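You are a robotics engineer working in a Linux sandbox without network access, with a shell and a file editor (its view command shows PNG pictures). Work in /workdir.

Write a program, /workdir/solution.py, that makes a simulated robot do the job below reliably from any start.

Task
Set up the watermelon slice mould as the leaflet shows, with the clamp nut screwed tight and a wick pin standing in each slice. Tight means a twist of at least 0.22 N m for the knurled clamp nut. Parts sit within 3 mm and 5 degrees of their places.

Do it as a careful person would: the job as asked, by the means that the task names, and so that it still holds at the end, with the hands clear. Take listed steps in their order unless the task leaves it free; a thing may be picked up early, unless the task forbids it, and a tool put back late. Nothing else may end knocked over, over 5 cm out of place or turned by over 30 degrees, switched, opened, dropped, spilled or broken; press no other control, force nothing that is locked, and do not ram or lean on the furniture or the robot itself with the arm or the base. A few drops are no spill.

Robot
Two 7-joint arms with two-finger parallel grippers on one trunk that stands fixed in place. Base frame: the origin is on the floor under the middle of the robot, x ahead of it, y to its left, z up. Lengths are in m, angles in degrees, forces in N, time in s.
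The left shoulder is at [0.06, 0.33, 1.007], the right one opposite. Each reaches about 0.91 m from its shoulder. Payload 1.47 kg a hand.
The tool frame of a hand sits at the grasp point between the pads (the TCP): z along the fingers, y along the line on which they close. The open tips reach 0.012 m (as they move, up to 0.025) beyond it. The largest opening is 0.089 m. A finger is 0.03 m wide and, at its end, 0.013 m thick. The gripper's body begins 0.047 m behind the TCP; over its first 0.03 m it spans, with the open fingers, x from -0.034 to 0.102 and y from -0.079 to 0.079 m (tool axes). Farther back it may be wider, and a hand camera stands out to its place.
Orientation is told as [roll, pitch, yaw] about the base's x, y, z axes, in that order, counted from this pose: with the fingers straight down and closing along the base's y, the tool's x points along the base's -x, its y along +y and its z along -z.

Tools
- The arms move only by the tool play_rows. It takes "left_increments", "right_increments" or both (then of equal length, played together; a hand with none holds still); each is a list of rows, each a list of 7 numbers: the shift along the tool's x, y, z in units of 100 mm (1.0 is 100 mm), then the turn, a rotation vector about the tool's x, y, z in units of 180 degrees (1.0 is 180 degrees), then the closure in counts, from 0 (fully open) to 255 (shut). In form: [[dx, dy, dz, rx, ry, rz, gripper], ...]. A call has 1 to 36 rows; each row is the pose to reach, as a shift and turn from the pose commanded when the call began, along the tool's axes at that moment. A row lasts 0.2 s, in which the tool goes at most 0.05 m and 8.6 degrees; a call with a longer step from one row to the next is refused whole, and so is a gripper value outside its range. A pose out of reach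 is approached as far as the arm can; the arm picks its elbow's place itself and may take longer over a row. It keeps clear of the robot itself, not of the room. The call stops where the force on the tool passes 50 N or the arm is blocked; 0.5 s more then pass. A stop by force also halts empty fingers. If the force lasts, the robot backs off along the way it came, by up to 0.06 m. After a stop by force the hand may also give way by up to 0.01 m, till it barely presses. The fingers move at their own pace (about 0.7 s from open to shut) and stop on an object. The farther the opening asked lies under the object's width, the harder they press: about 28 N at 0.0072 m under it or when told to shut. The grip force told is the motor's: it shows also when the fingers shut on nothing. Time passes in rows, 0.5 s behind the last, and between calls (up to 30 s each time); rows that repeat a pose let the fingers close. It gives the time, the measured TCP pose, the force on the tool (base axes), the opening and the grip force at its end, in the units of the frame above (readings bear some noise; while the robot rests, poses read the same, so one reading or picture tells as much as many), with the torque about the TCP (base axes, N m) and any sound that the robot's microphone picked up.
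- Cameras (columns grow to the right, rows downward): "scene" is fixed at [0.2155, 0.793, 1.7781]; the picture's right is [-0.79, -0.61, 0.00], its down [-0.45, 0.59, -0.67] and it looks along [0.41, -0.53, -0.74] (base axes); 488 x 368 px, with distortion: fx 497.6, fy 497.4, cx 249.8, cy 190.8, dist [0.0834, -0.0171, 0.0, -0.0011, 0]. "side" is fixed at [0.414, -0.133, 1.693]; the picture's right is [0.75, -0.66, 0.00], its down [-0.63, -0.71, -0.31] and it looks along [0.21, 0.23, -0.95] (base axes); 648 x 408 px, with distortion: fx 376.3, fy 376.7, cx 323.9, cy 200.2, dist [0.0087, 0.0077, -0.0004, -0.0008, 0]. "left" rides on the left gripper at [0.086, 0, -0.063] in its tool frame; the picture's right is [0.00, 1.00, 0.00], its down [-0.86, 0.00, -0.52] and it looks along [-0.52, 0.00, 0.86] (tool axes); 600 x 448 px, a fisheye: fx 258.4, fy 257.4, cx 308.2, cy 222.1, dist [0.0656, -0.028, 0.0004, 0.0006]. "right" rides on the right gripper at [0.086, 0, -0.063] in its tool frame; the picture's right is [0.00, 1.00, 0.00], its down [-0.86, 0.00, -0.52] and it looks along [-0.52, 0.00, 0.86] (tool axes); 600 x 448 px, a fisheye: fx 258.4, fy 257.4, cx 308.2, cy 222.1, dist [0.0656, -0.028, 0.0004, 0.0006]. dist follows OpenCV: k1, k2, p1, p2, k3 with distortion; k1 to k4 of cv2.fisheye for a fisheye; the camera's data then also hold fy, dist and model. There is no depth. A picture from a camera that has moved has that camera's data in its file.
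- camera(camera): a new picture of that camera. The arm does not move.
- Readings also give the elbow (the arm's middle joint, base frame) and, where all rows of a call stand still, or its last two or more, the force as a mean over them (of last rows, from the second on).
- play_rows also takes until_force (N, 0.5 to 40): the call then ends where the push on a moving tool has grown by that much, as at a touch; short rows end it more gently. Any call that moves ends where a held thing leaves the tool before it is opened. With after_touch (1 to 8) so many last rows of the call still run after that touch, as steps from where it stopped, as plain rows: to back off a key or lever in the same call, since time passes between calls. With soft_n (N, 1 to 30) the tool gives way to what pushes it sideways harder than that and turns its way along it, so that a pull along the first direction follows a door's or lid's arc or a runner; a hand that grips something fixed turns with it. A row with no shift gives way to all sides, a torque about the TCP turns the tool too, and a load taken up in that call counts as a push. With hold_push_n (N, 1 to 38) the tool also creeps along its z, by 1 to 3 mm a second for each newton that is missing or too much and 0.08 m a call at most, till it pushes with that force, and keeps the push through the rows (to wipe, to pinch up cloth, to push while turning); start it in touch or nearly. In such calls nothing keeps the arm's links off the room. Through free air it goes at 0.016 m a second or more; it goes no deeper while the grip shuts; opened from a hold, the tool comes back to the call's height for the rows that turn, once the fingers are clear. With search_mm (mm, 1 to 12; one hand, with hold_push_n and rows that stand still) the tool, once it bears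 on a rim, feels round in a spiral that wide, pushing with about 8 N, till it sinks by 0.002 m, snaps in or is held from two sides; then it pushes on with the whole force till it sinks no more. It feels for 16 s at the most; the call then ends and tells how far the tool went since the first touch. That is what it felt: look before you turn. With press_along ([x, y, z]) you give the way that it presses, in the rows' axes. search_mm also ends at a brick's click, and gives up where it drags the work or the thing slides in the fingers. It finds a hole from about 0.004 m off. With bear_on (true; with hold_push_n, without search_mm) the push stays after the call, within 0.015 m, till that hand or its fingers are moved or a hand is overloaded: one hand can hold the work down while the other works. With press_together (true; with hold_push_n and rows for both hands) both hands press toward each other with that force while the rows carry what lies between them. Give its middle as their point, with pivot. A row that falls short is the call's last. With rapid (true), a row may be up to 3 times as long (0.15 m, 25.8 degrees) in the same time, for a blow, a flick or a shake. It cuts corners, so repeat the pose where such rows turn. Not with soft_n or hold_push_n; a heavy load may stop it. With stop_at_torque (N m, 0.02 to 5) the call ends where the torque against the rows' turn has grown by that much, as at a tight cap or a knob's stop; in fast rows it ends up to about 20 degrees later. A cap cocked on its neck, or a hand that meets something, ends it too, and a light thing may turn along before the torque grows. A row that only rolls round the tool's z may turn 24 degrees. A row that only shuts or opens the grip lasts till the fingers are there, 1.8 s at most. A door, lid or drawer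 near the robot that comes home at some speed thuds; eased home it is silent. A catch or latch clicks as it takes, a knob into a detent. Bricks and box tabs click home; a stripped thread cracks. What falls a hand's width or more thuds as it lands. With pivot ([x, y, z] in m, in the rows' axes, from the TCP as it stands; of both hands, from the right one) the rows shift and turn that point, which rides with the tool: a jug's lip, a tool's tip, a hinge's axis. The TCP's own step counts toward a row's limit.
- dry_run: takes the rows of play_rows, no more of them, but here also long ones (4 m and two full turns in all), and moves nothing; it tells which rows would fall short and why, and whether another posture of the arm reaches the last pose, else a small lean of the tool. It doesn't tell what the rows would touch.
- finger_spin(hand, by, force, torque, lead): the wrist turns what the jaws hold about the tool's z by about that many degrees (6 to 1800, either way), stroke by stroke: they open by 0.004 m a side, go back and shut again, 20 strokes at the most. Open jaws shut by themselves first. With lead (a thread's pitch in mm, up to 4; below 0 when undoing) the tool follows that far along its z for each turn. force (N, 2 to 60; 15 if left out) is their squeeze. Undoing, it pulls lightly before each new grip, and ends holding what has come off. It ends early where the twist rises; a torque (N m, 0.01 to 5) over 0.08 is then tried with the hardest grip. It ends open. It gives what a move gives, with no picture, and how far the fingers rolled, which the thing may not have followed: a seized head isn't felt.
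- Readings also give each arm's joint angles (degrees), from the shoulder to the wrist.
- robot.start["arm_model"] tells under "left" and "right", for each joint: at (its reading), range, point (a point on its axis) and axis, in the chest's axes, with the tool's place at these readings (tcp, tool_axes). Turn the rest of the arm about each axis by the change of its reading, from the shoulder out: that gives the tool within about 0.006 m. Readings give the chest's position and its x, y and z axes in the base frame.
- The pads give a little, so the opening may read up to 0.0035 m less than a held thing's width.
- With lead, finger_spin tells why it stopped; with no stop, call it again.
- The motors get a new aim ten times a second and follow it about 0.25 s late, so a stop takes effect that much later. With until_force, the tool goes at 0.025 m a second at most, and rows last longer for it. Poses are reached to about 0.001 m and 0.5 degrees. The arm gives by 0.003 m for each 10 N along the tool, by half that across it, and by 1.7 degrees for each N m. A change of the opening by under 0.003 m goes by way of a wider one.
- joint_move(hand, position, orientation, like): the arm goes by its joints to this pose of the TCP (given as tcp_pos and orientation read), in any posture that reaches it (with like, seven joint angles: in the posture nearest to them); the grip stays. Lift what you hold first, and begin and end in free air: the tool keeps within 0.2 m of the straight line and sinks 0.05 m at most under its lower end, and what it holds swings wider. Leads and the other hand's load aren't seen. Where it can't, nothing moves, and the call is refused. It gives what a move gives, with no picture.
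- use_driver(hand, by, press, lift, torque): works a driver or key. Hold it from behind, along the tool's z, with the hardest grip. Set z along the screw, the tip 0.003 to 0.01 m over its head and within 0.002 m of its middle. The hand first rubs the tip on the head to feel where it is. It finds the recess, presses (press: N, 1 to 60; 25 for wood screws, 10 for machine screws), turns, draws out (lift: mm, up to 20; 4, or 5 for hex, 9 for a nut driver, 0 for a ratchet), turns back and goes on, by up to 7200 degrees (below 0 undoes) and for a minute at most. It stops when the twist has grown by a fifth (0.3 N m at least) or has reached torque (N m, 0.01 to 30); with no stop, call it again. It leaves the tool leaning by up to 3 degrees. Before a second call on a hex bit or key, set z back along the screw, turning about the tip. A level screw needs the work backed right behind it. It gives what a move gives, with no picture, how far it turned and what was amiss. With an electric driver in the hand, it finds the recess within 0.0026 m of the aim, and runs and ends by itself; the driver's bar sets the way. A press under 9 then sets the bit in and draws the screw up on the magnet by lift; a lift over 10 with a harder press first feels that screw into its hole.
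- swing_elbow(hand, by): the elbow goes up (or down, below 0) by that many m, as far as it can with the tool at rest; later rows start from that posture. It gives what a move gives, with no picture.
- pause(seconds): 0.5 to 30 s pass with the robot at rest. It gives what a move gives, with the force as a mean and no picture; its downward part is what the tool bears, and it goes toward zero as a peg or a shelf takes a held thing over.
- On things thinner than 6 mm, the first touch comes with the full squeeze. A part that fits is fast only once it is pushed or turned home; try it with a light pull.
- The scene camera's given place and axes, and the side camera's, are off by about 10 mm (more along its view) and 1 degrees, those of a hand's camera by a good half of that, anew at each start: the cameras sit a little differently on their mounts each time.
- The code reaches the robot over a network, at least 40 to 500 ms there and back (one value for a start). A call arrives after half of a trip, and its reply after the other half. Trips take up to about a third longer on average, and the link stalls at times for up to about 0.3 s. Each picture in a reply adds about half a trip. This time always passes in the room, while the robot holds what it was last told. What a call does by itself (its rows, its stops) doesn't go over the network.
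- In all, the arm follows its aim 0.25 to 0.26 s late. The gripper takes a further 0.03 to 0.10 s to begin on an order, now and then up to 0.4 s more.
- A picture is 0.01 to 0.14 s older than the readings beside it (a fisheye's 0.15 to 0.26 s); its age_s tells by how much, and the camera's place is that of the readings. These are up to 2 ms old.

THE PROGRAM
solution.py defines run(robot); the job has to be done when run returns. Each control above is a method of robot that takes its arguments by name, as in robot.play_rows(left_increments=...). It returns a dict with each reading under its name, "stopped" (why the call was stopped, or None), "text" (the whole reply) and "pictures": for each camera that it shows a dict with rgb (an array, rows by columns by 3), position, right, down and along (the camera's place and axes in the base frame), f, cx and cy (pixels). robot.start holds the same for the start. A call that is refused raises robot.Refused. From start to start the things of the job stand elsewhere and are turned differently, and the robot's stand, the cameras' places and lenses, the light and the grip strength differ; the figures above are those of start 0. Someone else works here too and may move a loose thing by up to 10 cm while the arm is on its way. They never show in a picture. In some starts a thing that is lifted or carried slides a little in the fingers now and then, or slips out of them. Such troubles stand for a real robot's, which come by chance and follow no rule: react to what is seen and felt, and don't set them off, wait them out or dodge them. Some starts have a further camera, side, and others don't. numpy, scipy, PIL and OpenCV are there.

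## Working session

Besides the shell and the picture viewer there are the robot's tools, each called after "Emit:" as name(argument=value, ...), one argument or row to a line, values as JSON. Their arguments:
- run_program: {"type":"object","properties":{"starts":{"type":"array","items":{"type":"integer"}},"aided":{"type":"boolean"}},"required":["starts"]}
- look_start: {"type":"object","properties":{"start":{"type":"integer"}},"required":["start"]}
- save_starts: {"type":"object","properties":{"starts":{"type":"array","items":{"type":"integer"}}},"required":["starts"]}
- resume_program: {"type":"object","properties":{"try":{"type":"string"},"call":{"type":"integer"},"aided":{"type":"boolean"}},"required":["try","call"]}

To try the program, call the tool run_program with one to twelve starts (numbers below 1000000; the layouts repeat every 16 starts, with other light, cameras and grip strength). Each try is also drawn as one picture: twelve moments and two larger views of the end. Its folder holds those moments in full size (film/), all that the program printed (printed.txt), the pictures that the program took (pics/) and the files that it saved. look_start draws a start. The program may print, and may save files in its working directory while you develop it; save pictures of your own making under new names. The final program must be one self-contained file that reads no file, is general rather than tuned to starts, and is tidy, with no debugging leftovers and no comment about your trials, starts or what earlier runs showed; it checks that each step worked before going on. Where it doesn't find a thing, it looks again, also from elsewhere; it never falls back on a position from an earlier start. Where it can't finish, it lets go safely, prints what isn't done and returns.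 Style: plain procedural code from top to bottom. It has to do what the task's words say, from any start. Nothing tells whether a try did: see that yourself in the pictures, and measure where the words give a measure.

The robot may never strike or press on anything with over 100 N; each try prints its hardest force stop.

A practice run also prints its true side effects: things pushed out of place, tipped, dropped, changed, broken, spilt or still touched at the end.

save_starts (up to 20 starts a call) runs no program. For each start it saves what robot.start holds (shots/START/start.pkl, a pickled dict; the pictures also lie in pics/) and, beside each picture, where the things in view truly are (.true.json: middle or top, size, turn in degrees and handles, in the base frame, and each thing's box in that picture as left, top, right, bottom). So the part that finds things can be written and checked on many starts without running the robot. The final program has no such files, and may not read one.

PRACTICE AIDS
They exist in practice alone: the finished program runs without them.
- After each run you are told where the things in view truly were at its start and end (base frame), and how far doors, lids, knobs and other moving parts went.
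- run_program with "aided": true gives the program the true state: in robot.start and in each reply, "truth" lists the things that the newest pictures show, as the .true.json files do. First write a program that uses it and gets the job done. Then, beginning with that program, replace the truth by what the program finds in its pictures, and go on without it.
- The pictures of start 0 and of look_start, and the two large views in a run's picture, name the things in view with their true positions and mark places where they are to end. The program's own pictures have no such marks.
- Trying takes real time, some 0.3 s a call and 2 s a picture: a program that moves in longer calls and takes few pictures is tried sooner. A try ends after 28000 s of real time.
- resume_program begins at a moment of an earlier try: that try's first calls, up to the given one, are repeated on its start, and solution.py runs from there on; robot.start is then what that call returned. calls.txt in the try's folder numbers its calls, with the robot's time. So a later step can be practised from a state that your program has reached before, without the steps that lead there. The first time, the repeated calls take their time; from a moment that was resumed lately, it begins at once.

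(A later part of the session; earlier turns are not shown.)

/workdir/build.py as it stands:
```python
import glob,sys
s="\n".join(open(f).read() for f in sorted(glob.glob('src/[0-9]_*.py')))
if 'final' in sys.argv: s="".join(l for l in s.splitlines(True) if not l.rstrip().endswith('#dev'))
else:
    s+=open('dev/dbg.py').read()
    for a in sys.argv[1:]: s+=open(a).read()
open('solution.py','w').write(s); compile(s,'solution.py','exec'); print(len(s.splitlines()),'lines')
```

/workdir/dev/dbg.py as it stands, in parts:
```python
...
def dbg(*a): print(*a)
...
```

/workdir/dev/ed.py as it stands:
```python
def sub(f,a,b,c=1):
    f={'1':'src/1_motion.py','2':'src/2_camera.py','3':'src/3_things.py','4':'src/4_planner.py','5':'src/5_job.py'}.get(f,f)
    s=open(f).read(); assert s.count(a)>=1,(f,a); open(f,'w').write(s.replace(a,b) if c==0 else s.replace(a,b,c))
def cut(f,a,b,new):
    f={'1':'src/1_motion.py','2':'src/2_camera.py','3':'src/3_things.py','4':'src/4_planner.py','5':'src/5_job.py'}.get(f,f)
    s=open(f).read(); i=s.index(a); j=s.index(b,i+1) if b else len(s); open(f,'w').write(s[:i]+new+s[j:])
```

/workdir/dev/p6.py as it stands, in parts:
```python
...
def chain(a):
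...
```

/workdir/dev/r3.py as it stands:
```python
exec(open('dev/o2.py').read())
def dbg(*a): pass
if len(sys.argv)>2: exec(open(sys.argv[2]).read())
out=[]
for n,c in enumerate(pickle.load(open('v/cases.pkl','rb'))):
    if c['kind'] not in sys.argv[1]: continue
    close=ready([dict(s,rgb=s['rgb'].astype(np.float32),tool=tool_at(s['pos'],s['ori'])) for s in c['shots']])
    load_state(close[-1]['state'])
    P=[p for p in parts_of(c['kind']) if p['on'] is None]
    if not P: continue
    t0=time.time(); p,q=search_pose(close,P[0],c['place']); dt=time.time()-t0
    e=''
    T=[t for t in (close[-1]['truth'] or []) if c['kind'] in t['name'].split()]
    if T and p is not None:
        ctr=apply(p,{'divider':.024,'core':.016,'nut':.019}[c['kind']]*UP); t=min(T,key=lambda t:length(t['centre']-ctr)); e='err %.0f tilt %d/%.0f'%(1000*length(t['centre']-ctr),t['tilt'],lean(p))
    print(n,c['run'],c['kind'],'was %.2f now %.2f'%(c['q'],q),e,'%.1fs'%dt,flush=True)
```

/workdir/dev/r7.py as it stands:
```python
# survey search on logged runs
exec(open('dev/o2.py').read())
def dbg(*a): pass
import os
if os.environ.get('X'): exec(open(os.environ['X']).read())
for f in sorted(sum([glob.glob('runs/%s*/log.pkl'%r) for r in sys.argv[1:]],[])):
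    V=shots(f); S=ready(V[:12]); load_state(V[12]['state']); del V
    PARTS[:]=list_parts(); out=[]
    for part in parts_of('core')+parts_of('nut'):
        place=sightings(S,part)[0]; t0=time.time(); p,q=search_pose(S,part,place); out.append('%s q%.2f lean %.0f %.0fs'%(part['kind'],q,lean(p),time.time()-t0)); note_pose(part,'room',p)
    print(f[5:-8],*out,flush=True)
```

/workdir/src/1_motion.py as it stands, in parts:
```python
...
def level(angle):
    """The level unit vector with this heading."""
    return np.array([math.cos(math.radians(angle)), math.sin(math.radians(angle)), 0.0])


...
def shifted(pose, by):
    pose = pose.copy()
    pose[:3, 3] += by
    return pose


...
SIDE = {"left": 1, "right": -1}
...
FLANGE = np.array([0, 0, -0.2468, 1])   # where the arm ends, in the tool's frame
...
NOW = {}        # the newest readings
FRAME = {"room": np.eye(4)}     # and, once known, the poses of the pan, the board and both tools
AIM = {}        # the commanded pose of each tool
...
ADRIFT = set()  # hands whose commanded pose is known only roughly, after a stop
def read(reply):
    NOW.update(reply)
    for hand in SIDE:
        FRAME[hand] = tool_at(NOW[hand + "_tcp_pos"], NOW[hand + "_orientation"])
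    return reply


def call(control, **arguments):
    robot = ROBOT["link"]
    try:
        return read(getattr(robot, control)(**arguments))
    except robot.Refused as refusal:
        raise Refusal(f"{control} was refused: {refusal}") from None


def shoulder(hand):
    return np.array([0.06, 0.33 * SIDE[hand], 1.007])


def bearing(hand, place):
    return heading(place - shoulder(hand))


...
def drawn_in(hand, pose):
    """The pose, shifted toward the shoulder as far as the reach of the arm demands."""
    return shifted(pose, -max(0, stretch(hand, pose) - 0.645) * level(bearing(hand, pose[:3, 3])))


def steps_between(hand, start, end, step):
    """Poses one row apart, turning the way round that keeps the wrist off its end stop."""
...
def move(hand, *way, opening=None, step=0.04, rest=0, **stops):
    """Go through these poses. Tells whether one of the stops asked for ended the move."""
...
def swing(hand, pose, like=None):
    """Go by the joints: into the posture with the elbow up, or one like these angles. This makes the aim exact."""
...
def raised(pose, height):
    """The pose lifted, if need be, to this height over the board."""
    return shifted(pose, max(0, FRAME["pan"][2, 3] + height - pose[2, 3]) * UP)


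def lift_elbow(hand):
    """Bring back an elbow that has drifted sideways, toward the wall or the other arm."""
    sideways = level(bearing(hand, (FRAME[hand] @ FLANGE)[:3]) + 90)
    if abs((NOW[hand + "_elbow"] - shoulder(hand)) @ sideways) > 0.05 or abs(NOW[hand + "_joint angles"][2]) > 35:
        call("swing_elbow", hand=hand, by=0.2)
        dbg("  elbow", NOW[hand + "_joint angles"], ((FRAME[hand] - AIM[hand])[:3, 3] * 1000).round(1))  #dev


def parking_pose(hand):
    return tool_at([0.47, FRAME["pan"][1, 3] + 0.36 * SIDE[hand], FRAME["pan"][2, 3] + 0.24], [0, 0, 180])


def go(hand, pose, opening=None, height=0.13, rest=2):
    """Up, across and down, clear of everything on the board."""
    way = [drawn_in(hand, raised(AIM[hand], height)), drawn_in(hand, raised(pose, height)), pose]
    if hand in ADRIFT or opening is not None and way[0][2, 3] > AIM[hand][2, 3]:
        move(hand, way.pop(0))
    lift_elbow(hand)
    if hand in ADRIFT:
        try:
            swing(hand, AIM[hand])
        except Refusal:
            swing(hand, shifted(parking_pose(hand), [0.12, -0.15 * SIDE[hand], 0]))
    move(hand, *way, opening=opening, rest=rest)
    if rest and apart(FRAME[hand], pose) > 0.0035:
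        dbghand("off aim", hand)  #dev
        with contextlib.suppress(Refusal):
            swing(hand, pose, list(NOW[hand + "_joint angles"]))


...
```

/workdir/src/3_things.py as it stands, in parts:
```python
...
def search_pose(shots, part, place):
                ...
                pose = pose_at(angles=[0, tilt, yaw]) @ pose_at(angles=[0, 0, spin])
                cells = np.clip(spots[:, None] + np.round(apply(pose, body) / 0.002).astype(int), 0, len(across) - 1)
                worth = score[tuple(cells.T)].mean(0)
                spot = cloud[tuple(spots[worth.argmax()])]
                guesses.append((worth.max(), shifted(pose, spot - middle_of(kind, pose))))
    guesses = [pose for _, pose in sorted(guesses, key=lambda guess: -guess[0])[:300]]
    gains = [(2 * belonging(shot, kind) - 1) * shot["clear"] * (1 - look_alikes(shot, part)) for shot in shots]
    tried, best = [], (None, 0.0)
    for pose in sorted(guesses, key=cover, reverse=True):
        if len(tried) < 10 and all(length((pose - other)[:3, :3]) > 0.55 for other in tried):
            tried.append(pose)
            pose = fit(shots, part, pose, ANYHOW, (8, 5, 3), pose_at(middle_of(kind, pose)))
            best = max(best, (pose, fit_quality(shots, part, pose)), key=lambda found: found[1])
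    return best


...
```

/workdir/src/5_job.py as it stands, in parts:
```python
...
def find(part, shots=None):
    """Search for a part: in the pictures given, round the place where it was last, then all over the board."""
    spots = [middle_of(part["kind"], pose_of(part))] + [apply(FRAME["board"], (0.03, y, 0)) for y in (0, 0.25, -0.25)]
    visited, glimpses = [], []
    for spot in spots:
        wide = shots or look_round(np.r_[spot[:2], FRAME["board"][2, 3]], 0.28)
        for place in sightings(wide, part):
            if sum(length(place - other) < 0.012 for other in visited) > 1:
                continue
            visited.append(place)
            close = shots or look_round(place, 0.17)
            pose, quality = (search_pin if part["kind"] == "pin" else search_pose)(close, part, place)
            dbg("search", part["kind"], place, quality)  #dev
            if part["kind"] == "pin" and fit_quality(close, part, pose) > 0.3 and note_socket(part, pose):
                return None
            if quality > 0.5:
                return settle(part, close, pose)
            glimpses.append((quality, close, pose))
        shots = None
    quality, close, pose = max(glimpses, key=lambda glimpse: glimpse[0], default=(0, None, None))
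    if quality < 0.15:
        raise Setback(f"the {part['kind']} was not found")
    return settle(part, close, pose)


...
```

```bash
cd /workdir && python3 - <<'E'
exec(open('dev/ed.py').read())
sub('3','''    for pose in sorted(guesses, key=cover, reverse=True):
        if len(tried) < 10 and''','''    for pose in itertools.chain(*zip(guesses, sorted(guesses, key=cover, reverse=True))):
        if len(tried) < 16 and''')
sub('5','''            if quality > 0.5:
''','''            if quality > (0.7 if shots else 0.5):
''')
cut('1','def lift_elbow','def parking_pose','''def elbow_astray(hand):
    """Whether an elbow has drifted sideways, toward the wall or the other arm."""
    sideways = level(bearing(hand, (FRAME[hand] @ FLANGE)[:3]) + 90)
    return abs((NOW[hand + "_elbow"] - shoulder(hand)) @ sideways) > 0.05 or abs(NOW[hand + "_joint angles"][2]) > 25


def straighten(hand):
    """In free air: bring the elbow back up and make the aim exact, if either needs it."""
    if elbow_astray(hand):
        call("swing_elbow", hand=hand, by=0.2)
        dbg("  elbow", NOW[hand + "_joint angles"], ((FRAME[hand] - AIM[hand])[:3, 3] * 1000).round(1))  #dev
        with contextlib.suppress(Refusal):
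            swing(hand, AIM[hand])
    if hand in ADRIFT:
        try:
            swing(hand, AIM[hand])
        except Refusal:
            swing(hand, shifted(parking_pose(hand), [0.12, -0.15 * SIDE[hand], 0]))


''')
cut('1','def go(','    if rest and apart','''def go(hand, pose, opening=None, height=0.13, rest=2):
    """Up, across and down, clear of everything on the board. On a long way the elbow is seen to now and then."""
    way = [drawn_in(hand, raised(AIM[hand], height)), drawn_in(hand, raised(pose, height)), pose]
    if hand in ADRIFT or elbow_astray(hand) or opening is not None and way[0][2, 3] > AIM[hand][2, 3]:
        move(hand, way.pop(0))
        straighten(hand)
    for halt in steps_between(hand, way[-3] if len(way) > 2 else AIM[hand], way[-2], 0.04)[10:-4:11]:
        move(hand, *way[:-2], halt, opening=opening)
        way = way[-2:]
        straighten(hand)
    move(hand, *way, opening=opening, rest=rest)
''')
E
sed -n '/^def elbow_astray/,/^def park(/p' src/1_motion.py; cat dev/ed.py; grep -n "lift_elbow" src/*.py dev/x*.py
```

```text
def elbow_astray(hand):
    """Whether an elbow has drifted sideways, toward the wall or the other arm."""
    sideways = level(bearing(hand, (FRAME[hand] @ FLANGE)[:3]) + 90)
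    return abs((NOW[hand + "_elbow"] - shoulder(hand)) @ sideways) > 0.05 or abs(NOW[hand + "_joint angles"][2]) > 25


def straighten(hand):
    """In free air: bring the elbow back up and make the aim exact, if either needs it."""
    if elbow_astray(hand):
        call("swing_elbow", hand=hand, by=0.2)
        dbg("  elbow", NOW[hand + "_joint angles"], ((FRAME[hand] - AIM[hand])[:3, 3] * 1000).round(1))  #dev
        with contextlib.suppress(Refusal):
            swing(hand, AIM[hand])
    if hand in ADRIFT:
        try:
            swing(hand, AIM[hand])
        except Refusal:
            swing(hand, shifted(parking_pose(hand), [0.12, -0.15 * SIDE[hand], 0]))


def parking_pose(hand):
    return tool_at([0.47, FRAME["pan"][1, 3] + 0.36 * SIDE[hand], FRAME["pan"][2, 3] + 0.24], [0, 0, 180])


def go(hand, pose, opening=None, height=0.13, rest=2):
    """Up, across and down, clear of everything on the board. On a long way the elbow is seen to now and then."""
    way = [drawn_in(hand, raised(AIM[hand], height)), drawn_in(hand, raised(pose, height)), pose]
    if hand in ADRIFT or elbow_astray(hand) or opening is not None and way[0][2, 3] > AIM[hand][2, 3]:
        move(hand, way.pop(0))
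        straighten(hand)
    for halt in steps_between(hand, way[-3] if len(way) > 2 else AIM[hand], way[-2], 0.04)[10:-4:11]:
        move(hand, *way[:-2], halt, opening=opening)
        way = way[-2:]
        straighten(hand)
    move(hand, *way, opening=opening, rest=rest)
    if rest and apart(FRAME[hand], pose) > 0.0035:
        dbghand("off aim", hand)  #dev
        with contextlib.suppress(Refusal):
            swing(hand, pose, list(NOW[hand + "_joint angles"]))


def park(hand):
def sub(f,a,b,c=1):
    f={'1':'src/1_motion.py','2':'src/2_camera.py','3':'src/3_things.py','4':'src/4_planner.py','5':'src/5_job.py'}.get(f,f)
    s=open(f).read(); assert s.count(a)>=1,(f,a); open(f,'w').write(s.replace(a,b) if c==0 else s.replace(a,b,c))
def cut(f,a,b,new):
    f={'1':'src/1_motion.py','2':'src/2_camera.py','3':'src/3_things.py','4':'src/4_planner.py','5':'src/5_job.py'}.get(f,f)
    s=open(f).read(); i=s.index(a); j=s.index(b,i+1) if b else len(s); open(f,'w').write(s[:i]+new+s[j:])
```

```bash
cd /workdir && python3 - <<'E'
exec(open('dev/ed.py').read())
cut('1','    way = [drawn_in(hand, raised(AIM','    if rest and apart','''    up, over = (drawn_in(hand, raised(end, height)) for end in (AIM[hand], pose))
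    way = [up]
    if hand in ADRIFT or elbow_astray(hand) or opening is not None and up[2, 3] > AIM[hand][2, 3]:
        move(hand, way.pop())
        straighten(hand)
    for halt in steps_between(hand, up, over, 0.04)[10:-4:11]:
        move(hand, *way, halt, opening=opening)
        way.clear()
        straighten(hand)
    move(hand, *way, over, pose, opening=opening, rest=rest)
''')
E
(python3 dev/r3.py divider,core,nut > v/r3e.txt & python3 dev/r7.py 045 044_start100 043_start90 > v/r7.txt; wait); awk '$7<0.8' v/r3e.txt | cut -d' ' -f1-12; cat v/r7.txt
```

```text
Still running in the background as job /tmp/bash_jobs.1000/f45ad44c75e2 (pid 8254).
```

```bash
cat /tmp/bash_jobs.1000/f45ad44c75e2/stdout /tmp/bash_jobs.1000/f45ad44c75e2/stderr; cd /workdir; python3 build.py
```

```text
0 027_start431 core was 0.70 now 0.70 err 0 tilt 0/1 6.7s
4 032_start610 core was 0.79 now 0.79 err 1 tilt 0/0 7.4s
10 033_start621 nut was 0.73 now 0.73 err 1 tilt 95/97 6.9s
11 033_start621 nut was 0.65 now 0.65 err 1 tilt 95/96 6.5s
12 033_start621 nut was 0.55 now 0.54 err 1 tilt 95/96 6.2s
13 033_start621 nut was 0.61 now 0.61 err 0 tilt 95/95 7.1s
14 033_start622 core was 0.74 now 0.74 err 1 tilt 0/180 4.9s
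15 033_start623 nut was 0.51 now 0.49 err 1 tilt 129/129 6.8s
16 033_start623 nut was 0.66 now 0.65 err 1 tilt 95/95 6.7s
21 033_start626 core was 0.77 now 0.76 err 0 tilt 0/180 3.9s
24 034_start642 core was 0.78 now 0.77 err 1 tilt 0/179 4.7s
25 034_start642 core was 0.78 now 0.78 err 0 tilt 0/180 4.1s
26 034_start650 core was 0.70 now 0.69 err 1 tilt 0/179 4.6s
27 034_start650 core was 0.77 now 0.77 err 1 tilt 0/180 4.4s
28 034_start650 core was 0.77 now 0.77 err 0 tilt 0/180 4.2s
29 034_start651 core was 0.77 now 0.77 err 1 tilt 0/180 4.1s
30 034_start651 core was 0.74 now 0.74 err 0 tilt 0/180 4.1s
31 034_start655 core was 0.78 now 0.78 err 0 tilt 0/180 4.4s
32 035_start658 core was 0.75 now 0.75 err 1 tilt 0/0 4.5s
38 035_start661 core was 0.74 now 0.73 err 1 tilt 180/0 4.8s
43 035_start667 core was 0.77 now 0.77 err 0 tilt 0/0 5.8s
52 037_start628 core was 0.76 now 0.76 err 1 tilt 0/180 4.1s
54 037_start630 divider was 0.37 now 0.39 err 230 tilt 0/125 6.6s
55 037_start630 divider was 0.15 now 0.30 err 229 tilt 0/22 6.2s
60 040_start805 core was 0.65 now 0.65 err 1 tilt 0/1 7.5s
61 041_start802 core was 0.72 now 0.72 err 0 tilt 0/179 7.6s
62 042_start802 core was 0.74 now 0.73 err 0 tilt 0/1 7.1s
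63 043_start898 core was 0.77 now 0.77 err 0 tilt 0/0 6.5s
64 043_start899 core was 0.73 now 0.73 err 1 tilt 0/179 5.6s
65 043_start901 core was 0.76 now 0.76 err 0 tilt 0/0 6.4s
66 043_start901 divider was 0.75 now 0.78 err 1 tilt 1/1 11.4s
68 043_start903 divider was 0.21 now 0.21 err 265 tilt 54/85 12.1s
69 043_start903 divider was 0.17 now 0.22 err 265 tilt 54/19 10.9s
71 043_start903 divider was 0.14 now 0.22 err 261 tilt 54/72 6.1s
75 043_start903 divider was 0.19 now 0.19 err 293 tilt 54/21 6.4s
82 043_start914 core was 0.78 now 0.78 err 0 tilt 0/0 4.3s
043_start900 core q0.89 lean 2 20s nut q0.89 lean 2 30s
043_start901 core q0.90 lean 5 20s nut q0.92 lean 2 19s
043_start902 core q0.92 lean 1 12s nut q0.87 lean 1 19s
043_start903 core q0.93 lean 176 13s nut q0.89 lean 2 17s
043_start904 core q0.90 lean 5 13s nut q0.92 lean 2 17s
043_start905 core q0.89 lean 2 12s nut q0.88 lean 1 16s
043_start906 core q0.86 lean 2 14s nut q0.67 lean 5 20s
043_start907 core q0.88 lean 2 14s nut q0.93 lean 3 19s
044_start1000 core q0.93 lean 177 18s nut q0.90 lean 2 16s
044_start1001 core q0.83 lean 3 15s nut q0.92 lean 1 15s
044_start1003 core q0.90 lean 178 10s nut q0.91 lean 4 22s
044_start1005 core q0.90 lean 9 21s nut q0.91 lean 4 26s
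044_start1007 core q0.90 lean 179 20s nut q0.09 lean 141 19s
045_start1100 core q0.89 lean 178 11s nut q0.90 lean 1 15s
045_start1101 core q0.88 lean 176 12s nut q0.90 lean 2 14s
045_start1102 core q0.91 lean 1 11s nut q0.91 lean 0 14s
045_start1103 core q0.86 lean 1 11s nut q0.08 lean 143 29s
045_start1104 core q0.90 lean 174 15s nut q0.91 lean 2 26s
045_start1105 core q0.91 lean 1 17s nut q0.90 lean 3 24s
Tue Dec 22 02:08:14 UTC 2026
1862 lines
```

Emit:
run_program(
  starts=[1197,1198,1199,1213,1214,1215,1200,1201,1202,1210,1211,1208],
  aided=true,
)

```text
start 1197: the program ran to its end; ended at 835 s after 420 calls; force stops 0; side effects: none; picture: runs/046_start1197/film.png
truly, at the start (base frame, m): grooved mould core middle [0.578, 0.256, 0.755], turned 106.0 degrees; mould divider middle [0.655, 0.435, 0.763], turned 0.0 degrees; mould divider middle [0.655, 0.399, 0.763], turned 0.0 degrees; mould divider middle [0.655, 0.363, 0.763], turned 0.0 degrees; mould divider middle [0.655, 0.327, 0.763], turned 0.0 degrees; mould divider middle [0.655, 0.291, 0.763], turned 0.0 degrees; mould divider middle [0.655, 0.255, 0.763], turned 0.0 degrees; wick pin middle [0.584, -0.031, 0.769], turned 0.0 degrees; wick pin middle [0.586, -0.086, 0.769], turned 0.0 degrees; wick pin middle [0.585, -0.139, 0.769], turned 0.0 degrees; wick pin middle [0.645, -0.029, 0.769], turned 0.0 degrees; wick pin middle [0.645, -0.084, 0.769], turned 0.0 degrees; wick pin middle [0.644, -0.14, 0.769], turned 0.0 degrees; knurled clamp nut middle [0.784, -0.084, 0.758], turned -10.0 degrees; slice mould pan middle [0.635, 0.13, 0.768], turned -90.0 degrees
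truly, at the end (base frame, m): grooved mould core middle [0.637, 0.13, 0.77], turned 89.0 degrees; mould divider middle [0.599, 0.151, 0.778], turned -30.0 degrees; mould divider middle [0.599, 0.108, 0.778], turned 30.0 degrees; mould divider middle [0.636, 0.173, 0.778], turned -89.0 degrees; mould divider middle [0.673, 0.151, 0.778], turned 30.0 degrees; mould divider middle [0.673, 0.108, 0.778], turned -30.0 degrees; mould divider middle [0.637, 0.087, 0.778], turned -90.0 degrees; wick pin middle [0.611, 0.172, 0.774], turned 0.0 degrees; wick pin middle [0.587, 0.129, 0.774], turned 0.0 degrees; wick pin middle [0.611, 0.088, 0.774], turned 15.0 degrees; wick pin middle [0.659, 0.171, 0.774], turned 59.0 degrees; wick pin middle [0.683, 0.13, 0.774], turned 14.0 degrees; wick pin middle [0.661, 0.088, 0.774], turned 75.0 degrees; knurled clamp nut middle [0.636, 0.13, 0.805], turned 23.0 degrees

start 1198: the program ran to its end; ended at 862 s after 426 calls; force stops 0; side effects: none; picture: runs/046_start1198/film.png
truly, at the start (base frame, m): grooved mould core middle [0.725, 0.426, 0.755], turned 88.0 degrees; mould divider middle [0.655, 0.435, 0.763], turned 0.0 degrees; mould divider middle [0.655, 0.399, 0.763], turned 0.0 degrees; mould divider middle [0.655, 0.363, 0.763], turned 0.0 degrees; mould divider middle [0.655, 0.327, 0.763], turned 0.0 degrees; mould divider middle [0.655, 0.291, 0.763], turned 0.0 degrees; mould divider middle [0.655, 0.255, 0.763], turned 0.0 degrees; wick pin middle [0.584, -0.031, 0.769], turned 0.0 degrees; wick pin middle [0.586, -0.086, 0.769], turned 0.0 degrees; wick pin middle [0.585, -0.139, 0.769], turned 0.0 degrees; wick pin middle [0.645, -0.029, 0.769], turned 0.0 degrees; wick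 pin middle [0.645, -0.084, 0.769], turned 0.0 degrees; wick pin middle [0.644, -0.14, 0.769], turned 0.0 degrees; knurled clamp nut middle [0.695, -0.138, 0.758], turned 170.0 degrees; slice mould pan middle [0.635, 0.13, 0.768], turned -90.0 degrees; mould board middle [0.685, 0.13, 0.743], turned -90.0 degrees
truly, at the end (base frame, m): grooved mould core middle [0.636, 0.13, 0.77], turned 30.0 degrees; mould divider middle [0.599, 0.151, 0.778], turned -30.0 degrees; mould divider middle [0.599, 0.109, 0.778], turned 30.0 degrees; mould divider middle [0.636, 0.172, 0.778], turned -90.0 degrees; mould divider middle [0.673, 0.152, 0.778], turned 30.0 degrees; mould divider middle [0.673, 0.108, 0.778], turned -30.0 degrees; mould divider middle [0.636, 0.088, 0.778], turned -91.0 degrees; wick pin middle [0.61, 0.172, 0.774], turned 0.0 degrees; wick pin middle [0.588, 0.131, 0.774], turned 0.0 degrees; wick pin middle [0.61, 0.088, 0.774], turned 15.0 degrees; wick pin middle [0.658, 0.172, 0.774], turned 56.0 degrees; wick pin middle [0.682, 0.131, 0.774], turned 14.0 degrees; wick pin middle [0.66, 0.088, 0.774], turned 75.0 degrees; knurled clamp nut middle [0.635, 0.13, 0.805], turned -155.0 degrees

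start 1199: the program ran to its end; ended at 1291 s after 664 calls; force stops 0; side effects: none; picture: runs/046_start1199/film.png
truly, at the start (base frame, m): grooved mould core middle [0.807, -0.064, 0.755], turned -60.0 degrees; mould divider middle [0.705, 0.435, 0.763], turned 0.0 degrees; mould divider middle [0.705, 0.399, 0.763], turned 0.0 degrees; mould divider middle [0.705, 0.363, 0.763], turned 0.0 degrees; mould divider middle [0.705, 0.327, 0.763], turned 0.0 degrees; mould divider middle [0.705, 0.291, 0.763], turned 0.0 degrees; mould divider middle [0.705, 0.255, 0.763], turned 0.0 degrees; wick pin middle [0.634, -0.031, 0.769], turned 0.0 degrees; wick pin middle [0.636, -0.086, 0.769], turned 0.0 degrees; wick pin middle [0.635, -0.139, 0.769], turned 0.0 degrees; wick pin middle [0.695, -0.029, 0.769], turned 0.0 degrees; wick pin middle [0.695, -0.084, 0.769], turned 0.0 degrees; wick pin middle [0.694, -0.14, 0.769], turned 0.0 degrees; knurled clamp nut middle [0.686, -0.192, 0.758], turned -117.0 degrees; slice mould pan middle [0.685, 0.13, 0.768], turned -90.0 degrees; mould board middle [0.735, 0.13, 0.743], turned -90.0 degrees
truly, at the end (base frame, m): grooved mould core middle [0.685, 0.13, 0.77], turned -29.0 degrees; mould divider middle [0.647, 0.151, 0.778], turned -30.0 degrees; mould divider middle [0.647, 0.108, 0.778], turned 30.0 degrees; mould divider middle [0.684, 0.172, 0.778], turned -90.0 degrees; mould divider middle [0.721, 0.152, 0.778], turned 30.0 degrees; mould divider middle [0.722, 0.109, 0.778], turned -30.0 degrees; mould divider middle [0.685, 0.087, 0.778], turned -90.0 degrees; wick pin middle [0.66, 0.173, 0.774], turned 0.0 degrees; wick pin middle [0.636, 0.129, 0.774], turned 0.0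 degrees; wick pin middle [0.66, 0.087, 0.774], turned -133.0 degrees; wick pin middle [0.709, 0.17, 0.774], turned -56.0 degrees; wick pin middle [0.733, 0.13, 0.774], turned 16.0 degrees; wick pin middle [0.707, 0.088, 0.774], turned 47.0 degrees; knurled clamp nut middle [0.685, 0.13, 0.805], turned -131.0 degrees

start 1213: the program ran to its end; ended at 1013 s after 418 calls; force stops 0; side effects: none; picture: runs/046_start1213/film.png
truly, at the start (base frame, m): grooved mould core middle [0.578, 0.256, 0.755], turned 106.0 degrees; mould divider middle [0.655, 0.435, 0.763], turned 0.0 degrees; mould divider middle [0.655, 0.399, 0.763], turned 0.0 degrees; mould divider middle [0.655, 0.363, 0.763], turned 0.0 degrees; mould divider middle [0.655, 0.327, 0.763], turned 0.0 degrees; mould divider middle [0.655, 0.291, 0.763], turned 0.0 degrees; mould divider middle [0.655, 0.255, 0.763], turned 0.0 degrees; wick pin middle [0.584, -0.031, 0.769], turned 0.0 degrees; wick pin middle [0.586, -0.086, 0.769], turned 0.0 degrees; wick pin middle [0.585, -0.139, 0.769], turned 0.0 degrees; wick pin middle [0.645, -0.029, 0.769], turned 0.0 degrees; wick pin middle [0.645, -0.084, 0.769], turned 0.0 degrees; wick pin middle [0.644, -0.14, 0.769], turned 0.0 degrees; knurled clamp nut middle [0.784, -0.084, 0.758], turned -10.0 degrees; slice mould pan middle [0.635, 0.13, 0.768], turned -90.0 degrees; mould board middle [0.685, 0.13, 0.743], turned -90.0 degrees
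truly, at the end (base frame, m): grooved mould core middle [0.636, 0.13, 0.77], turned 90.0 degrees; mould divider middle [0.6, 0.151, 0.778], turned -30.0 degrees; mould divider middle [0.6, 0.109, 0.778], turned 30.0 degrees; mould divider middle [0.636, 0.172, 0.778], turned -90.0 degrees; mould divider middle [0.673, 0.152, 0.778], turned 30.0 degrees; mould divider middle [0.673, 0.109, 0.778], turned -30.0 degrees; mould divider middle [0.636, 0.087, 0.778], turned -91.0 degrees; wick pin middle [0.611, 0.172, 0.774], turned 0.0 degrees; wick pin middle [0.587, 0.129, 0.774], turned 0.0 degrees; wick pin middle [0.613, 0.089, 0.774], turned 14.0 degrees; wick pin middle [0.659, 0.171, 0.774], turned 90.0 degrees; wick pin middle [0.685, 0.131, 0.774], turned 15.0 degrees; wick pin middle [0.659, 0.088, 0.774], turned 74.0 degrees; knurled clamp nut middle [0.636, 0.13, 0.805], turned 21.0 degrees

start 1214: the program ran to its end; ended at 811 s after 379 calls; force stops 0; side effects: none; picture: runs/046_start1214/film.png
truly, at the start (base frame, m): grooved mould core middle [0.725, 0.426, 0.755], turned 88.0 degrees; mould divider middle [0.655, 0.435, 0.763], turned 0.0 degrees; mould divider middle [0.655, 0.399, 0.763], turned 0.0 degrees; mould divider middle [0.655, 0.363, 0.763], turned 0.0 degrees; mould divider middle [0.655, 0.327, 0.763], turned 0.0 degrees; mould divider middle [0.655, 0.291, 0.763], turned 0.0 degrees; mould divider middle [0.655, 0.255, 0.763], turned 0.0 degrees; wick pin middle [0.584, -0.031, 0.769], turned 0.0 degrees; wick pin middle [0.586, -0.086, 0.769], turned 0.0 degrees; wick pin middle [0.585, -0.139, 0.769], turned 0.0 degrees; wick pin middle [0.645, -0.029, 0.769], turned 0.0 degrees; wick pin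 middle [0.645, -0.084, 0.769], turned 0.0 degrees; wick pin middle [0.644, -0.14, 0.769], turned 0.0 degrees; knurled clamp nut middle [0.695, -0.138, 0.758], turned 170.0 degrees; slice mould pan middle [0.635, 0.13, 0.768], turned -90.0 degrees; mould board middle [0.685, 0.13, 0.743], turned -90.0 degrees
truly, at the end (base frame, m): grooved mould core middle [0.636, 0.13, 0.77], turned 30.0 degrees; mould divider middle [0.599, 0.151, 0.778], turned -30.0 degrees; mould divider middle [0.598, 0.109, 0.778], turned 30.0 degrees; mould divider middle [0.636, 0.172, 0.778], turned -90.0 degrees; mould divider middle [0.673, 0.151, 0.778], turned 31.0 degrees; mould divider middle [0.672, 0.108, 0.778], turned -30.0 degrees; mould divider middle [0.635, 0.088, 0.778], turned -90.0 degrees; wick pin middle [0.61, 0.172, 0.774], turned 0.0 degrees; wick pin middle [0.586, 0.13, 0.774], turned 0.0 degrees; wick pin middle [0.61, 0.088, 0.774], turned 15.0 degrees; wick pin middle [0.659, 0.17, 0.774], turned 60.0 degrees; wick pin middle [0.682, 0.13, 0.774], turned 15.0 degrees; wick pin middle [0.66, 0.087, 0.774], turned 75.0 degrees; knurled clamp nut middle [0.635, 0.13, 0.805], turned -155.0 degrees

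start 1215: the program ran to its end; ended at 909 s after 377 calls; force stops 0; side effects: none; picture: runs/046_start1215/film.png
truly, at the start (base frame, m): grooved mould core middle [0.807, -0.064, 0.755], turned -60.0 degrees; mould divider middle [0.705, 0.435, 0.763], turned 0.0 degrees; mould divider middle [0.705, 0.399, 0.763], turned 0.0 degrees; mould divider middle [0.705, 0.363, 0.763], turned 0.0 degrees; mould divider middle [0.705, 0.327, 0.763], turned 0.0 degrees; mould divider middle [0.705, 0.291, 0.763], turned 0.0 degrees; mould divider middle [0.705, 0.255, 0.763], turned 0.0 degrees; wick pin middle [0.634, -0.031, 0.769], turned 0.0 degrees; wick pin middle [0.636, -0.086, 0.769], turned 0.0 degrees; wick pin middle [0.635, -0.139, 0.769], turned 0.0 degrees; wick pin middle [0.695, -0.029, 0.769], turned 0.0 degrees; wick pin middle [0.695, -0.084, 0.769], turned 0.0 degrees; wick pin middle [0.694, -0.14, 0.769], turned 0.0 degrees; knurled clamp nut middle [0.686, -0.192, 0.758], turned -117.0 degrees; slice mould pan middle [0.685, 0.13, 0.768], turned -90.0 degrees
truly, at the end (base frame, m): grooved mould core middle [0.685, 0.129, 0.77], turned -31.0 degrees; mould divider middle [0.649, 0.15, 0.778], turned -30.0 degrees; mould divider middle [0.648, 0.109, 0.778], turned 30.0 degrees; mould divider middle [0.686, 0.172, 0.778], turned -90.0 degrees; mould divider middle [0.722, 0.15, 0.778], turned 30.0 degrees; mould divider middle [0.721, 0.108, 0.778], turned -30.0 degrees; mould divider middle [0.685, 0.087, 0.778], turned -90.0 degrees; wick pin middle [0.66, 0.171, 0.774], turned 0.0 degrees; wick pin middle [0.636, 0.129, 0.774], turned 0.0 degrees; wick pin middle [0.659, 0.088, 0.774], turned 15.0 degrees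; wick pin middle [0.708, 0.17, 0.774], turned -59.0 degrees; wick pin middle [0.733, 0.128, 0.774], turned 15.0 degrees; wick pin middle [0.71, 0.088, 0.774], turned 45.0 degrees; knurled clamp nut middle [0.685, 0.13, 0.805], turned -142.0 degrees

start 1200: the program ran to its end; ended at 865 s after 401 calls; force stops 0; side effects: none; picture: runs/046_start1200/film.png
truly, at the start (base frame, m): grooved mould core middle [0.609, 0.356, 0.755], turned 53.0 degrees; mould divider middle [0.705, 0.385, 0.763], turned 0.0 degrees; mould divider middle [0.705, 0.349, 0.763], turned 0.0 degrees; mould divider middle [0.705, 0.313, 0.763], turned 0.0 degrees; mould divider middle [0.705, 0.277, 0.763], turned 0.0 degrees; mould divider middle [0.705, 0.241, 0.763], turned 0.0 degrees; mould divider middle [0.705, 0.205, 0.763], turned 0.0 degrees; wick pin middle [0.634, -0.081, 0.769], turned 0.0 degrees; wick pin middle [0.636, -0.136, 0.769], turned 0.0 degrees; wick pin middle [0.635, -0.189, 0.769], turned 0.0 degrees; wick pin middle [0.695, -0.079, 0.769], turned 0.0 degrees; wick pin middle [0.695, -0.134, 0.769], turned 0.0 degrees; wick pin middle [0.694, -0.19, 0.769], turned 0.0 degrees; knurled clamp nut middle [0.842, -0.103, 0.758], turned 138.0 degrees; slice mould pan middle [0.685, 0.08, 0.768], turned -90.0 degrees; mould board middle [0.735, 0.08, 0.743], turned -90.0 degrees
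truly, at the end (base frame, m): grooved mould core middle [0.686, 0.08, 0.77], turned 29.0 degrees; mould divider middle [0.65, 0.102, 0.778], turned -30.0 degrees; mould divider middle [0.649, 0.059, 0.778], turned 30.0 degrees; mould divider middle [0.687, 0.123, 0.778], turned -90.0 degrees; mould divider middle [0.723, 0.102, 0.778], turned 30.0 degrees; mould divider middle [0.723, 0.059, 0.778], turned -30.0 degrees; mould divider middle [0.686, 0.038, 0.778], turned -90.0 degrees; wick pin middle [0.661, 0.122, 0.774], turned 0.0 degrees; wick pin middle [0.637, 0.08, 0.774], turned 14.0 degrees; wick pin middle [0.662, 0.04, 0.774], turned 15.0 degrees; wick pin middle [0.709, 0.121, 0.774], turned -60.0 degrees; wick pin middle [0.732, 0.079, 0.774], turned 14.0 degrees; wick pin middle [0.709, 0.039, 0.774], turned 75.0 degrees; knurled clamp nut middle [0.686, 0.08, 0.805], turned 170.0 degrees

start 1201: the program ran to its end; ended at 774 s after 375 calls; force stops 0; side effects: none; picture: runs/046_start1201/film.png
truly, at the start (base frame, m): grooved mould core middle [0.64, 0.418, 0.746], turned -90.0 degrees; mould divider middle [0.655, 0.335, 0.763], turned 0.0 degrees; mould divider middle [0.655, 0.299, 0.763], turned 0.0 degrees; mould divider middle [0.655, 0.263, 0.763], turned 0.0 degrees; mould divider middle [0.655, 0.227, 0.763], turned 0.0 degrees; mould divider middle [0.655, 0.191, 0.763], turned 0.0 degrees; mould divider middle [0.655, 0.155, 0.763], turned 0.0 degrees; wick pin middle [0.584, -0.131, 0.769], turned 0.0 degrees; wick pin middle [0.586, -0.186, 0.769], turned 0.0 degrees; wick pin middle [0.585, -0.239, 0.769], turned 0.0 degrees; wick pin middle [0.645, -0.129, 0.769], turned 0.0 degrees; wick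 pin middle [0.645, -0.184, 0.769], turned 0.0 degrees; wick pin middle [0.644, -0.24, 0.769], turned 0.0 degrees; knurled clamp nut middle [0.539, -0.13, 0.758], turned -13.0 degrees; slice mould pan middle [0.635, 0.03, 0.768], turned -90.0 degrees; door middle [-0.05, -0.622, 0.999], turned to 0.0 degrees (shut 0.0, open 100.0)
truly, at the end (base frame, m): grooved mould core middle [0.636, 0.029, 0.77], turned 149.0 degrees; mould divider middle [0.599, 0.051, 0.778], turned -30.0 degrees; mould divider middle [0.598, 0.008, 0.778], turned 30.0 degrees; mould divider middle [0.636, 0.072, 0.778], turned -90.0 degrees; mould divider middle [0.673, 0.051, 0.778], turned 29.0 degrees; mould divider middle [0.672, 0.008, 0.778], turned -31.0 degrees; mould divider middle [0.635, -0.014, 0.778], turned -91.0 degrees; wick pin middle [0.61, 0.071, 0.774], turned 14.0 degrees; wick pin middle [0.586, 0.029, 0.774], turned 14.0 degrees; wick pin middle [0.61, -0.012, 0.774], turned 14.0 degrees; wick pin middle [0.658, 0.07, 0.774], turned 14.0 degrees; wick pin middle [0.681, 0.029, 0.774], turned 14.0 degrees; wick pin middle [0.659, -0.013, 0.774], turned 74.0 degrees; knurled clamp nut middle [0.635, 0.029, 0.805], turned 23.0 degrees
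truly, parts that move: door turns from 0 (shut) to 100 (open) degrees: 0 at the start, 0 to 0 on the way, 0 at the end

start 1202: the program ran to its end; ended at 904 s after 414 calls; force stops 0; side effects: none; picture: runs/046_start1202/film.png
truly, at the start (base frame, m): grooved mould core middle [0.673, 0.364, 0.747], turned 0.0 degrees; mould divider middle [0.705, 0.285, 0.763], turned 0.0 degrees; mould divider middle [0.705, 0.249, 0.763], turned 0.0 degrees; mould divider middle [0.705, 0.213, 0.763], turned 0.0 degrees; mould divider middle [0.705, 0.177, 0.763], turned 0.0 degrees; mould divider middle [0.705, 0.141, 0.763], turned 0.0 degrees; mould divider middle [0.705, 0.105, 0.763], turned 0.0 degrees; wick pin middle [0.634, -0.181, 0.769], turned 0.0 degrees; wick pin middle [0.636, -0.236, 0.769], turned 0.0 degrees; wick pin middle [0.635, -0.289, 0.769], turned 0.0 degrees; wick pin middle [0.695, -0.179, 0.769], turned 0.0 degrees; wick pin middle [0.695, -0.234, 0.769], turned 0.0 degrees; wick pin middle [0.694, -0.29, 0.769], turned 0.0 degrees; knurled clamp nut middle [0.853, 0.194, 0.758], turned 31.0 degrees; slice mould pan middle [0.685, -0.02, 0.768], turned -90.0 degrees
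truly, at the end (base frame, m): grooved mould core middle [0.685, -0.02, 0.77], turned -91.0 degrees; mould divider middle [0.648, 0.001, 0.778], turned -30.0 degrees; mould divider middle [0.648, -0.042, 0.778], turned 30.0 degrees; mould divider middle [0.685, 0.023, 0.778], turned -90.0 degrees; mould divider middle [0.722, 0.001, 0.778], turned 30.0 degrees; mould divider middle [0.722, -0.042, 0.778], turned -30.0 degrees; mould divider middle [0.685, -0.063, 0.778], turned -90.0 degrees; wick pin middle [0.662, 0.02, 0.774], turned -45.0 degrees; wick pin middle [0.636, -0.02, 0.774], turned 14.0 degrees; wick pin middle [0.659, -0.062, 0.774], turned 30.0 degrees; wick pin middle [0.709, 0.021, 0.774], turned 14.0 degrees; wick pin middle [0.731, -0.021, 0.774], turned 14.0 degrees; wick pin middle [0.709, -0.062, 0.774], turned -30.0 degrees; knurled clamp nut middle [0.685, -0.02, 0.805], turned 8.0 degrees

start 1210: the program ran to its end; ended at 977 s after 447 calls; force stops 0; side effects: none; picture: runs/046_start1210/film.png
truly, at the start (base frame, m): grooved mould core middle [0.753, -0.024, 0.755], turned 86.0 degrees; mould divider middle [0.655, 0.235, 0.763], turned 0.0 degrees; mould divider middle [0.655, 0.199, 0.763], turned 0.0 degrees; mould divider middle [0.655, 0.163, 0.763], turned 0.0 degrees; mould divider middle [0.655, 0.127, 0.763], turned 0.0 degrees; mould divider middle [0.655, 0.091, 0.763], turned 0.0 degrees; mould divider middle [0.655, 0.055, 0.763], turned 0.0 degrees; wick pin middle [0.584, -0.231, 0.769], turned 0.0 degrees; wick pin middle [0.586, -0.286, 0.769], turned 0.0 degrees; wick pin middle [0.585, -0.339, 0.769], turned 0.0 degrees; wick pin middle [0.645, -0.229, 0.769], turned 0.0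 degrees; wick pin middle [0.645, -0.284, 0.769], turned 0.0 degrees; wick pin middle [0.644, -0.34, 0.769], turned 0.0 degrees; knurled clamp nut middle [0.54, -0.319, 0.758], turned 151.0 degrees; slice mould pan middle [0.635, -0.07, 0.768], turned -90.0 degrees; mould board middle [0.685, -0.07, 0.743], turned -90.0 degrees
truly, at the end (base frame, m): grooved mould core middle [0.636, -0.07, 0.77], turned 90.0 degrees; mould divider middle [0.599, -0.049, 0.778], turned -30.0 degrees; mould divider middle [0.598, -0.091, 0.778], turned 30.0 degrees; mould divider middle [0.635, -0.028, 0.778], turned -90.0 degrees; mould divider middle [0.672, -0.049, 0.778], turned 30.0 degrees; mould divider middle [0.673, -0.091, 0.778], turned -30.0 degrees; mould divider middle [0.636, -0.113, 0.778], turned 90.0 degrees; wick pin middle [0.611, -0.029, 0.774], turned -45.0 degrees; wick pin middle [0.588, -0.07, 0.774], turned 34.0 degrees; wick pin middle [0.613, -0.111, 0.774], turned 33.0 degrees; wick pin middle [0.66, -0.028, 0.774], turned 15.0 degrees; wick pin middle [0.683, -0.069, 0.774], turned 30.0 degrees; wick pin middle [0.659, -0.112, 0.774], turned -31.0 degrees; knurled clamp nut middle [0.635, -0.07, 0.805], turned 179.0 degrees

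start 1211: the program ran to its end; ended at 826 s after 393 calls; force stops 0; side effects: none; picture: runs/046_start1211/film.png
truly, at the start (base frame, m): grooved mould core middle [0.677, 0.305, 0.755], turned -18.0 degrees; mould divider middle [0.755, 0.385, 0.763], turned 0.0 degrees; mould divider middle [0.755, 0.349, 0.763], turned 0.0 degrees; mould divider middle [0.755, 0.313, 0.763], turned 0.0 degrees; mould divider middle [0.755, 0.277, 0.763], turned 0.0 degrees; mould divider middle [0.755, 0.241, 0.763], turned 0.0 degrees; mould divider middle [0.755, 0.205, 0.763], turned 0.0 degrees; wick pin middle [0.684, -0.081, 0.769], turned 0.0 degrees; wick pin middle [0.686, -0.136, 0.769], turned 0.0 degrees; wick pin middle [0.685, -0.189, 0.769], turned 0.0 degrees; wick pin middle [0.745, -0.079, 0.769], turned 0.0 degrees; wick pin middle [0.745, -0.134, 0.769], turned 0.0 degrees; wick pin middle [0.744, -0.19, 0.769], turned 0.0 degrees; knurled clamp nut middle [0.859, 0.178, 0.758], turned 153.0 degrees
truly, at the end (base frame, m): grooved mould core middle [0.736, 0.08, 0.77], turned -30.0 degrees; mould divider middle [0.698, 0.101, 0.778], turned -30.0 degrees; mould divider middle [0.699, 0.059, 0.778], turned 30.0 degrees; mould divider middle [0.736, 0.123, 0.778], turned -90.0 degrees; mould divider middle [0.772, 0.102, 0.778], turned 30.0 degrees; mould divider middle [0.772, 0.058, 0.778], turned -30.0 degrees; mould divider middle [0.735, 0.037, 0.778], turned -90.0 degrees; wick pin middle [0.712, 0.12, 0.774], turned 0.0 degrees; wick pin middle [0.687, 0.081, 0.774], turned 15.0 degrees; wick pin middle [0.712, 0.039, 0.774], turned 15.0 degrees; wick pin middle [0.758, 0.121, 0.774], turned 60.0 degrees; wick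 pin middle [0.783, 0.08, 0.774], turned 15.0 degrees; wick pin middle [0.757, 0.039, 0.774], turned 15.0 degrees; knurled clamp nut middle [0.735, 0.08, 0.805], turned 134.0 degrees

start 1208: the program ran to its end; ended at 705 s after 361 calls; force stops 0; side effects: none; picture: runs/046_start1208/film.png
truly, at the start (base frame, m): grooved mould core middle [0.721, 0.256, 0.755], turned -24.0 degrees; mould divider middle [0.655, 0.385, 0.763], turned 0.0 degrees; mould divider middle [0.655, 0.349, 0.763], turned 0.0 degrees; mould divider middle [0.655, 0.313, 0.763], turned 0.0 degrees; mould divider middle [0.655, 0.277, 0.763], turned 0.0 degrees; mould divider middle [0.655, 0.241, 0.763], turned 0.0 degrees; mould divider middle [0.655, 0.205, 0.763], turned 0.0 degrees; wick pin middle [0.584, -0.081, 0.769], turned 0.0 degrees; wick pin middle [0.586, -0.136, 0.769], turned 0.0 degrees; wick pin middle [0.585, -0.189, 0.769], turned 0.0 degrees; wick pin middle [0.645, -0.079, 0.769], turned 0.0 degrees; wick pin middle [0.645, -0.134, 0.769], turned 0.0 degrees; wick pin middle [0.644, -0.19, 0.769], turned 0.0 degrees; knurled clamp nut middle [0.777, -0.167, 0.758], turned -147.0 degrees; slice mould pan middle [0.635, 0.08, 0.768], turned -90.0 degrees; mould board middle [0.685, 0.08, 0.743], turned -90.0 degrees
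truly, at the end (base frame, m): grooved mould core middle [0.635, 0.08, 0.77], turned -30.0 degrees; mould divider middle [0.599, 0.101, 0.778], turned -30.0 degrees; mould divider middle [0.598, 0.059, 0.778], turned 30.0 degrees; mould divider middle [0.635, 0.122, 0.778], turned -90.0 degrees; mould divider middle [0.672, 0.101, 0.778], turned 30.0 degrees; mould divider middle [0.672, 0.058, 0.778], turned -31.0 degrees; mould divider middle [0.634, 0.037, 0.778], turned -91.0 degrees; wick pin middle [0.61, 0.122, 0.774], turned 14.0 degrees; wick pin middle [0.585, 0.08, 0.774], turned 15.0 degrees; wick pin middle [0.609, 0.038, 0.774], turned 14.0 degrees; wick pin middle [0.658, 0.122, 0.774], turned 74.0 degrees; wick pin middle [0.681, 0.08, 0.774], turned 14.0 degrees; wick pin middle [0.659, 0.037, 0.774], turned 75.0 degrees; knurled clamp nut middle [0.635, 0.08, 0.805], turned -127.0 degrees
```

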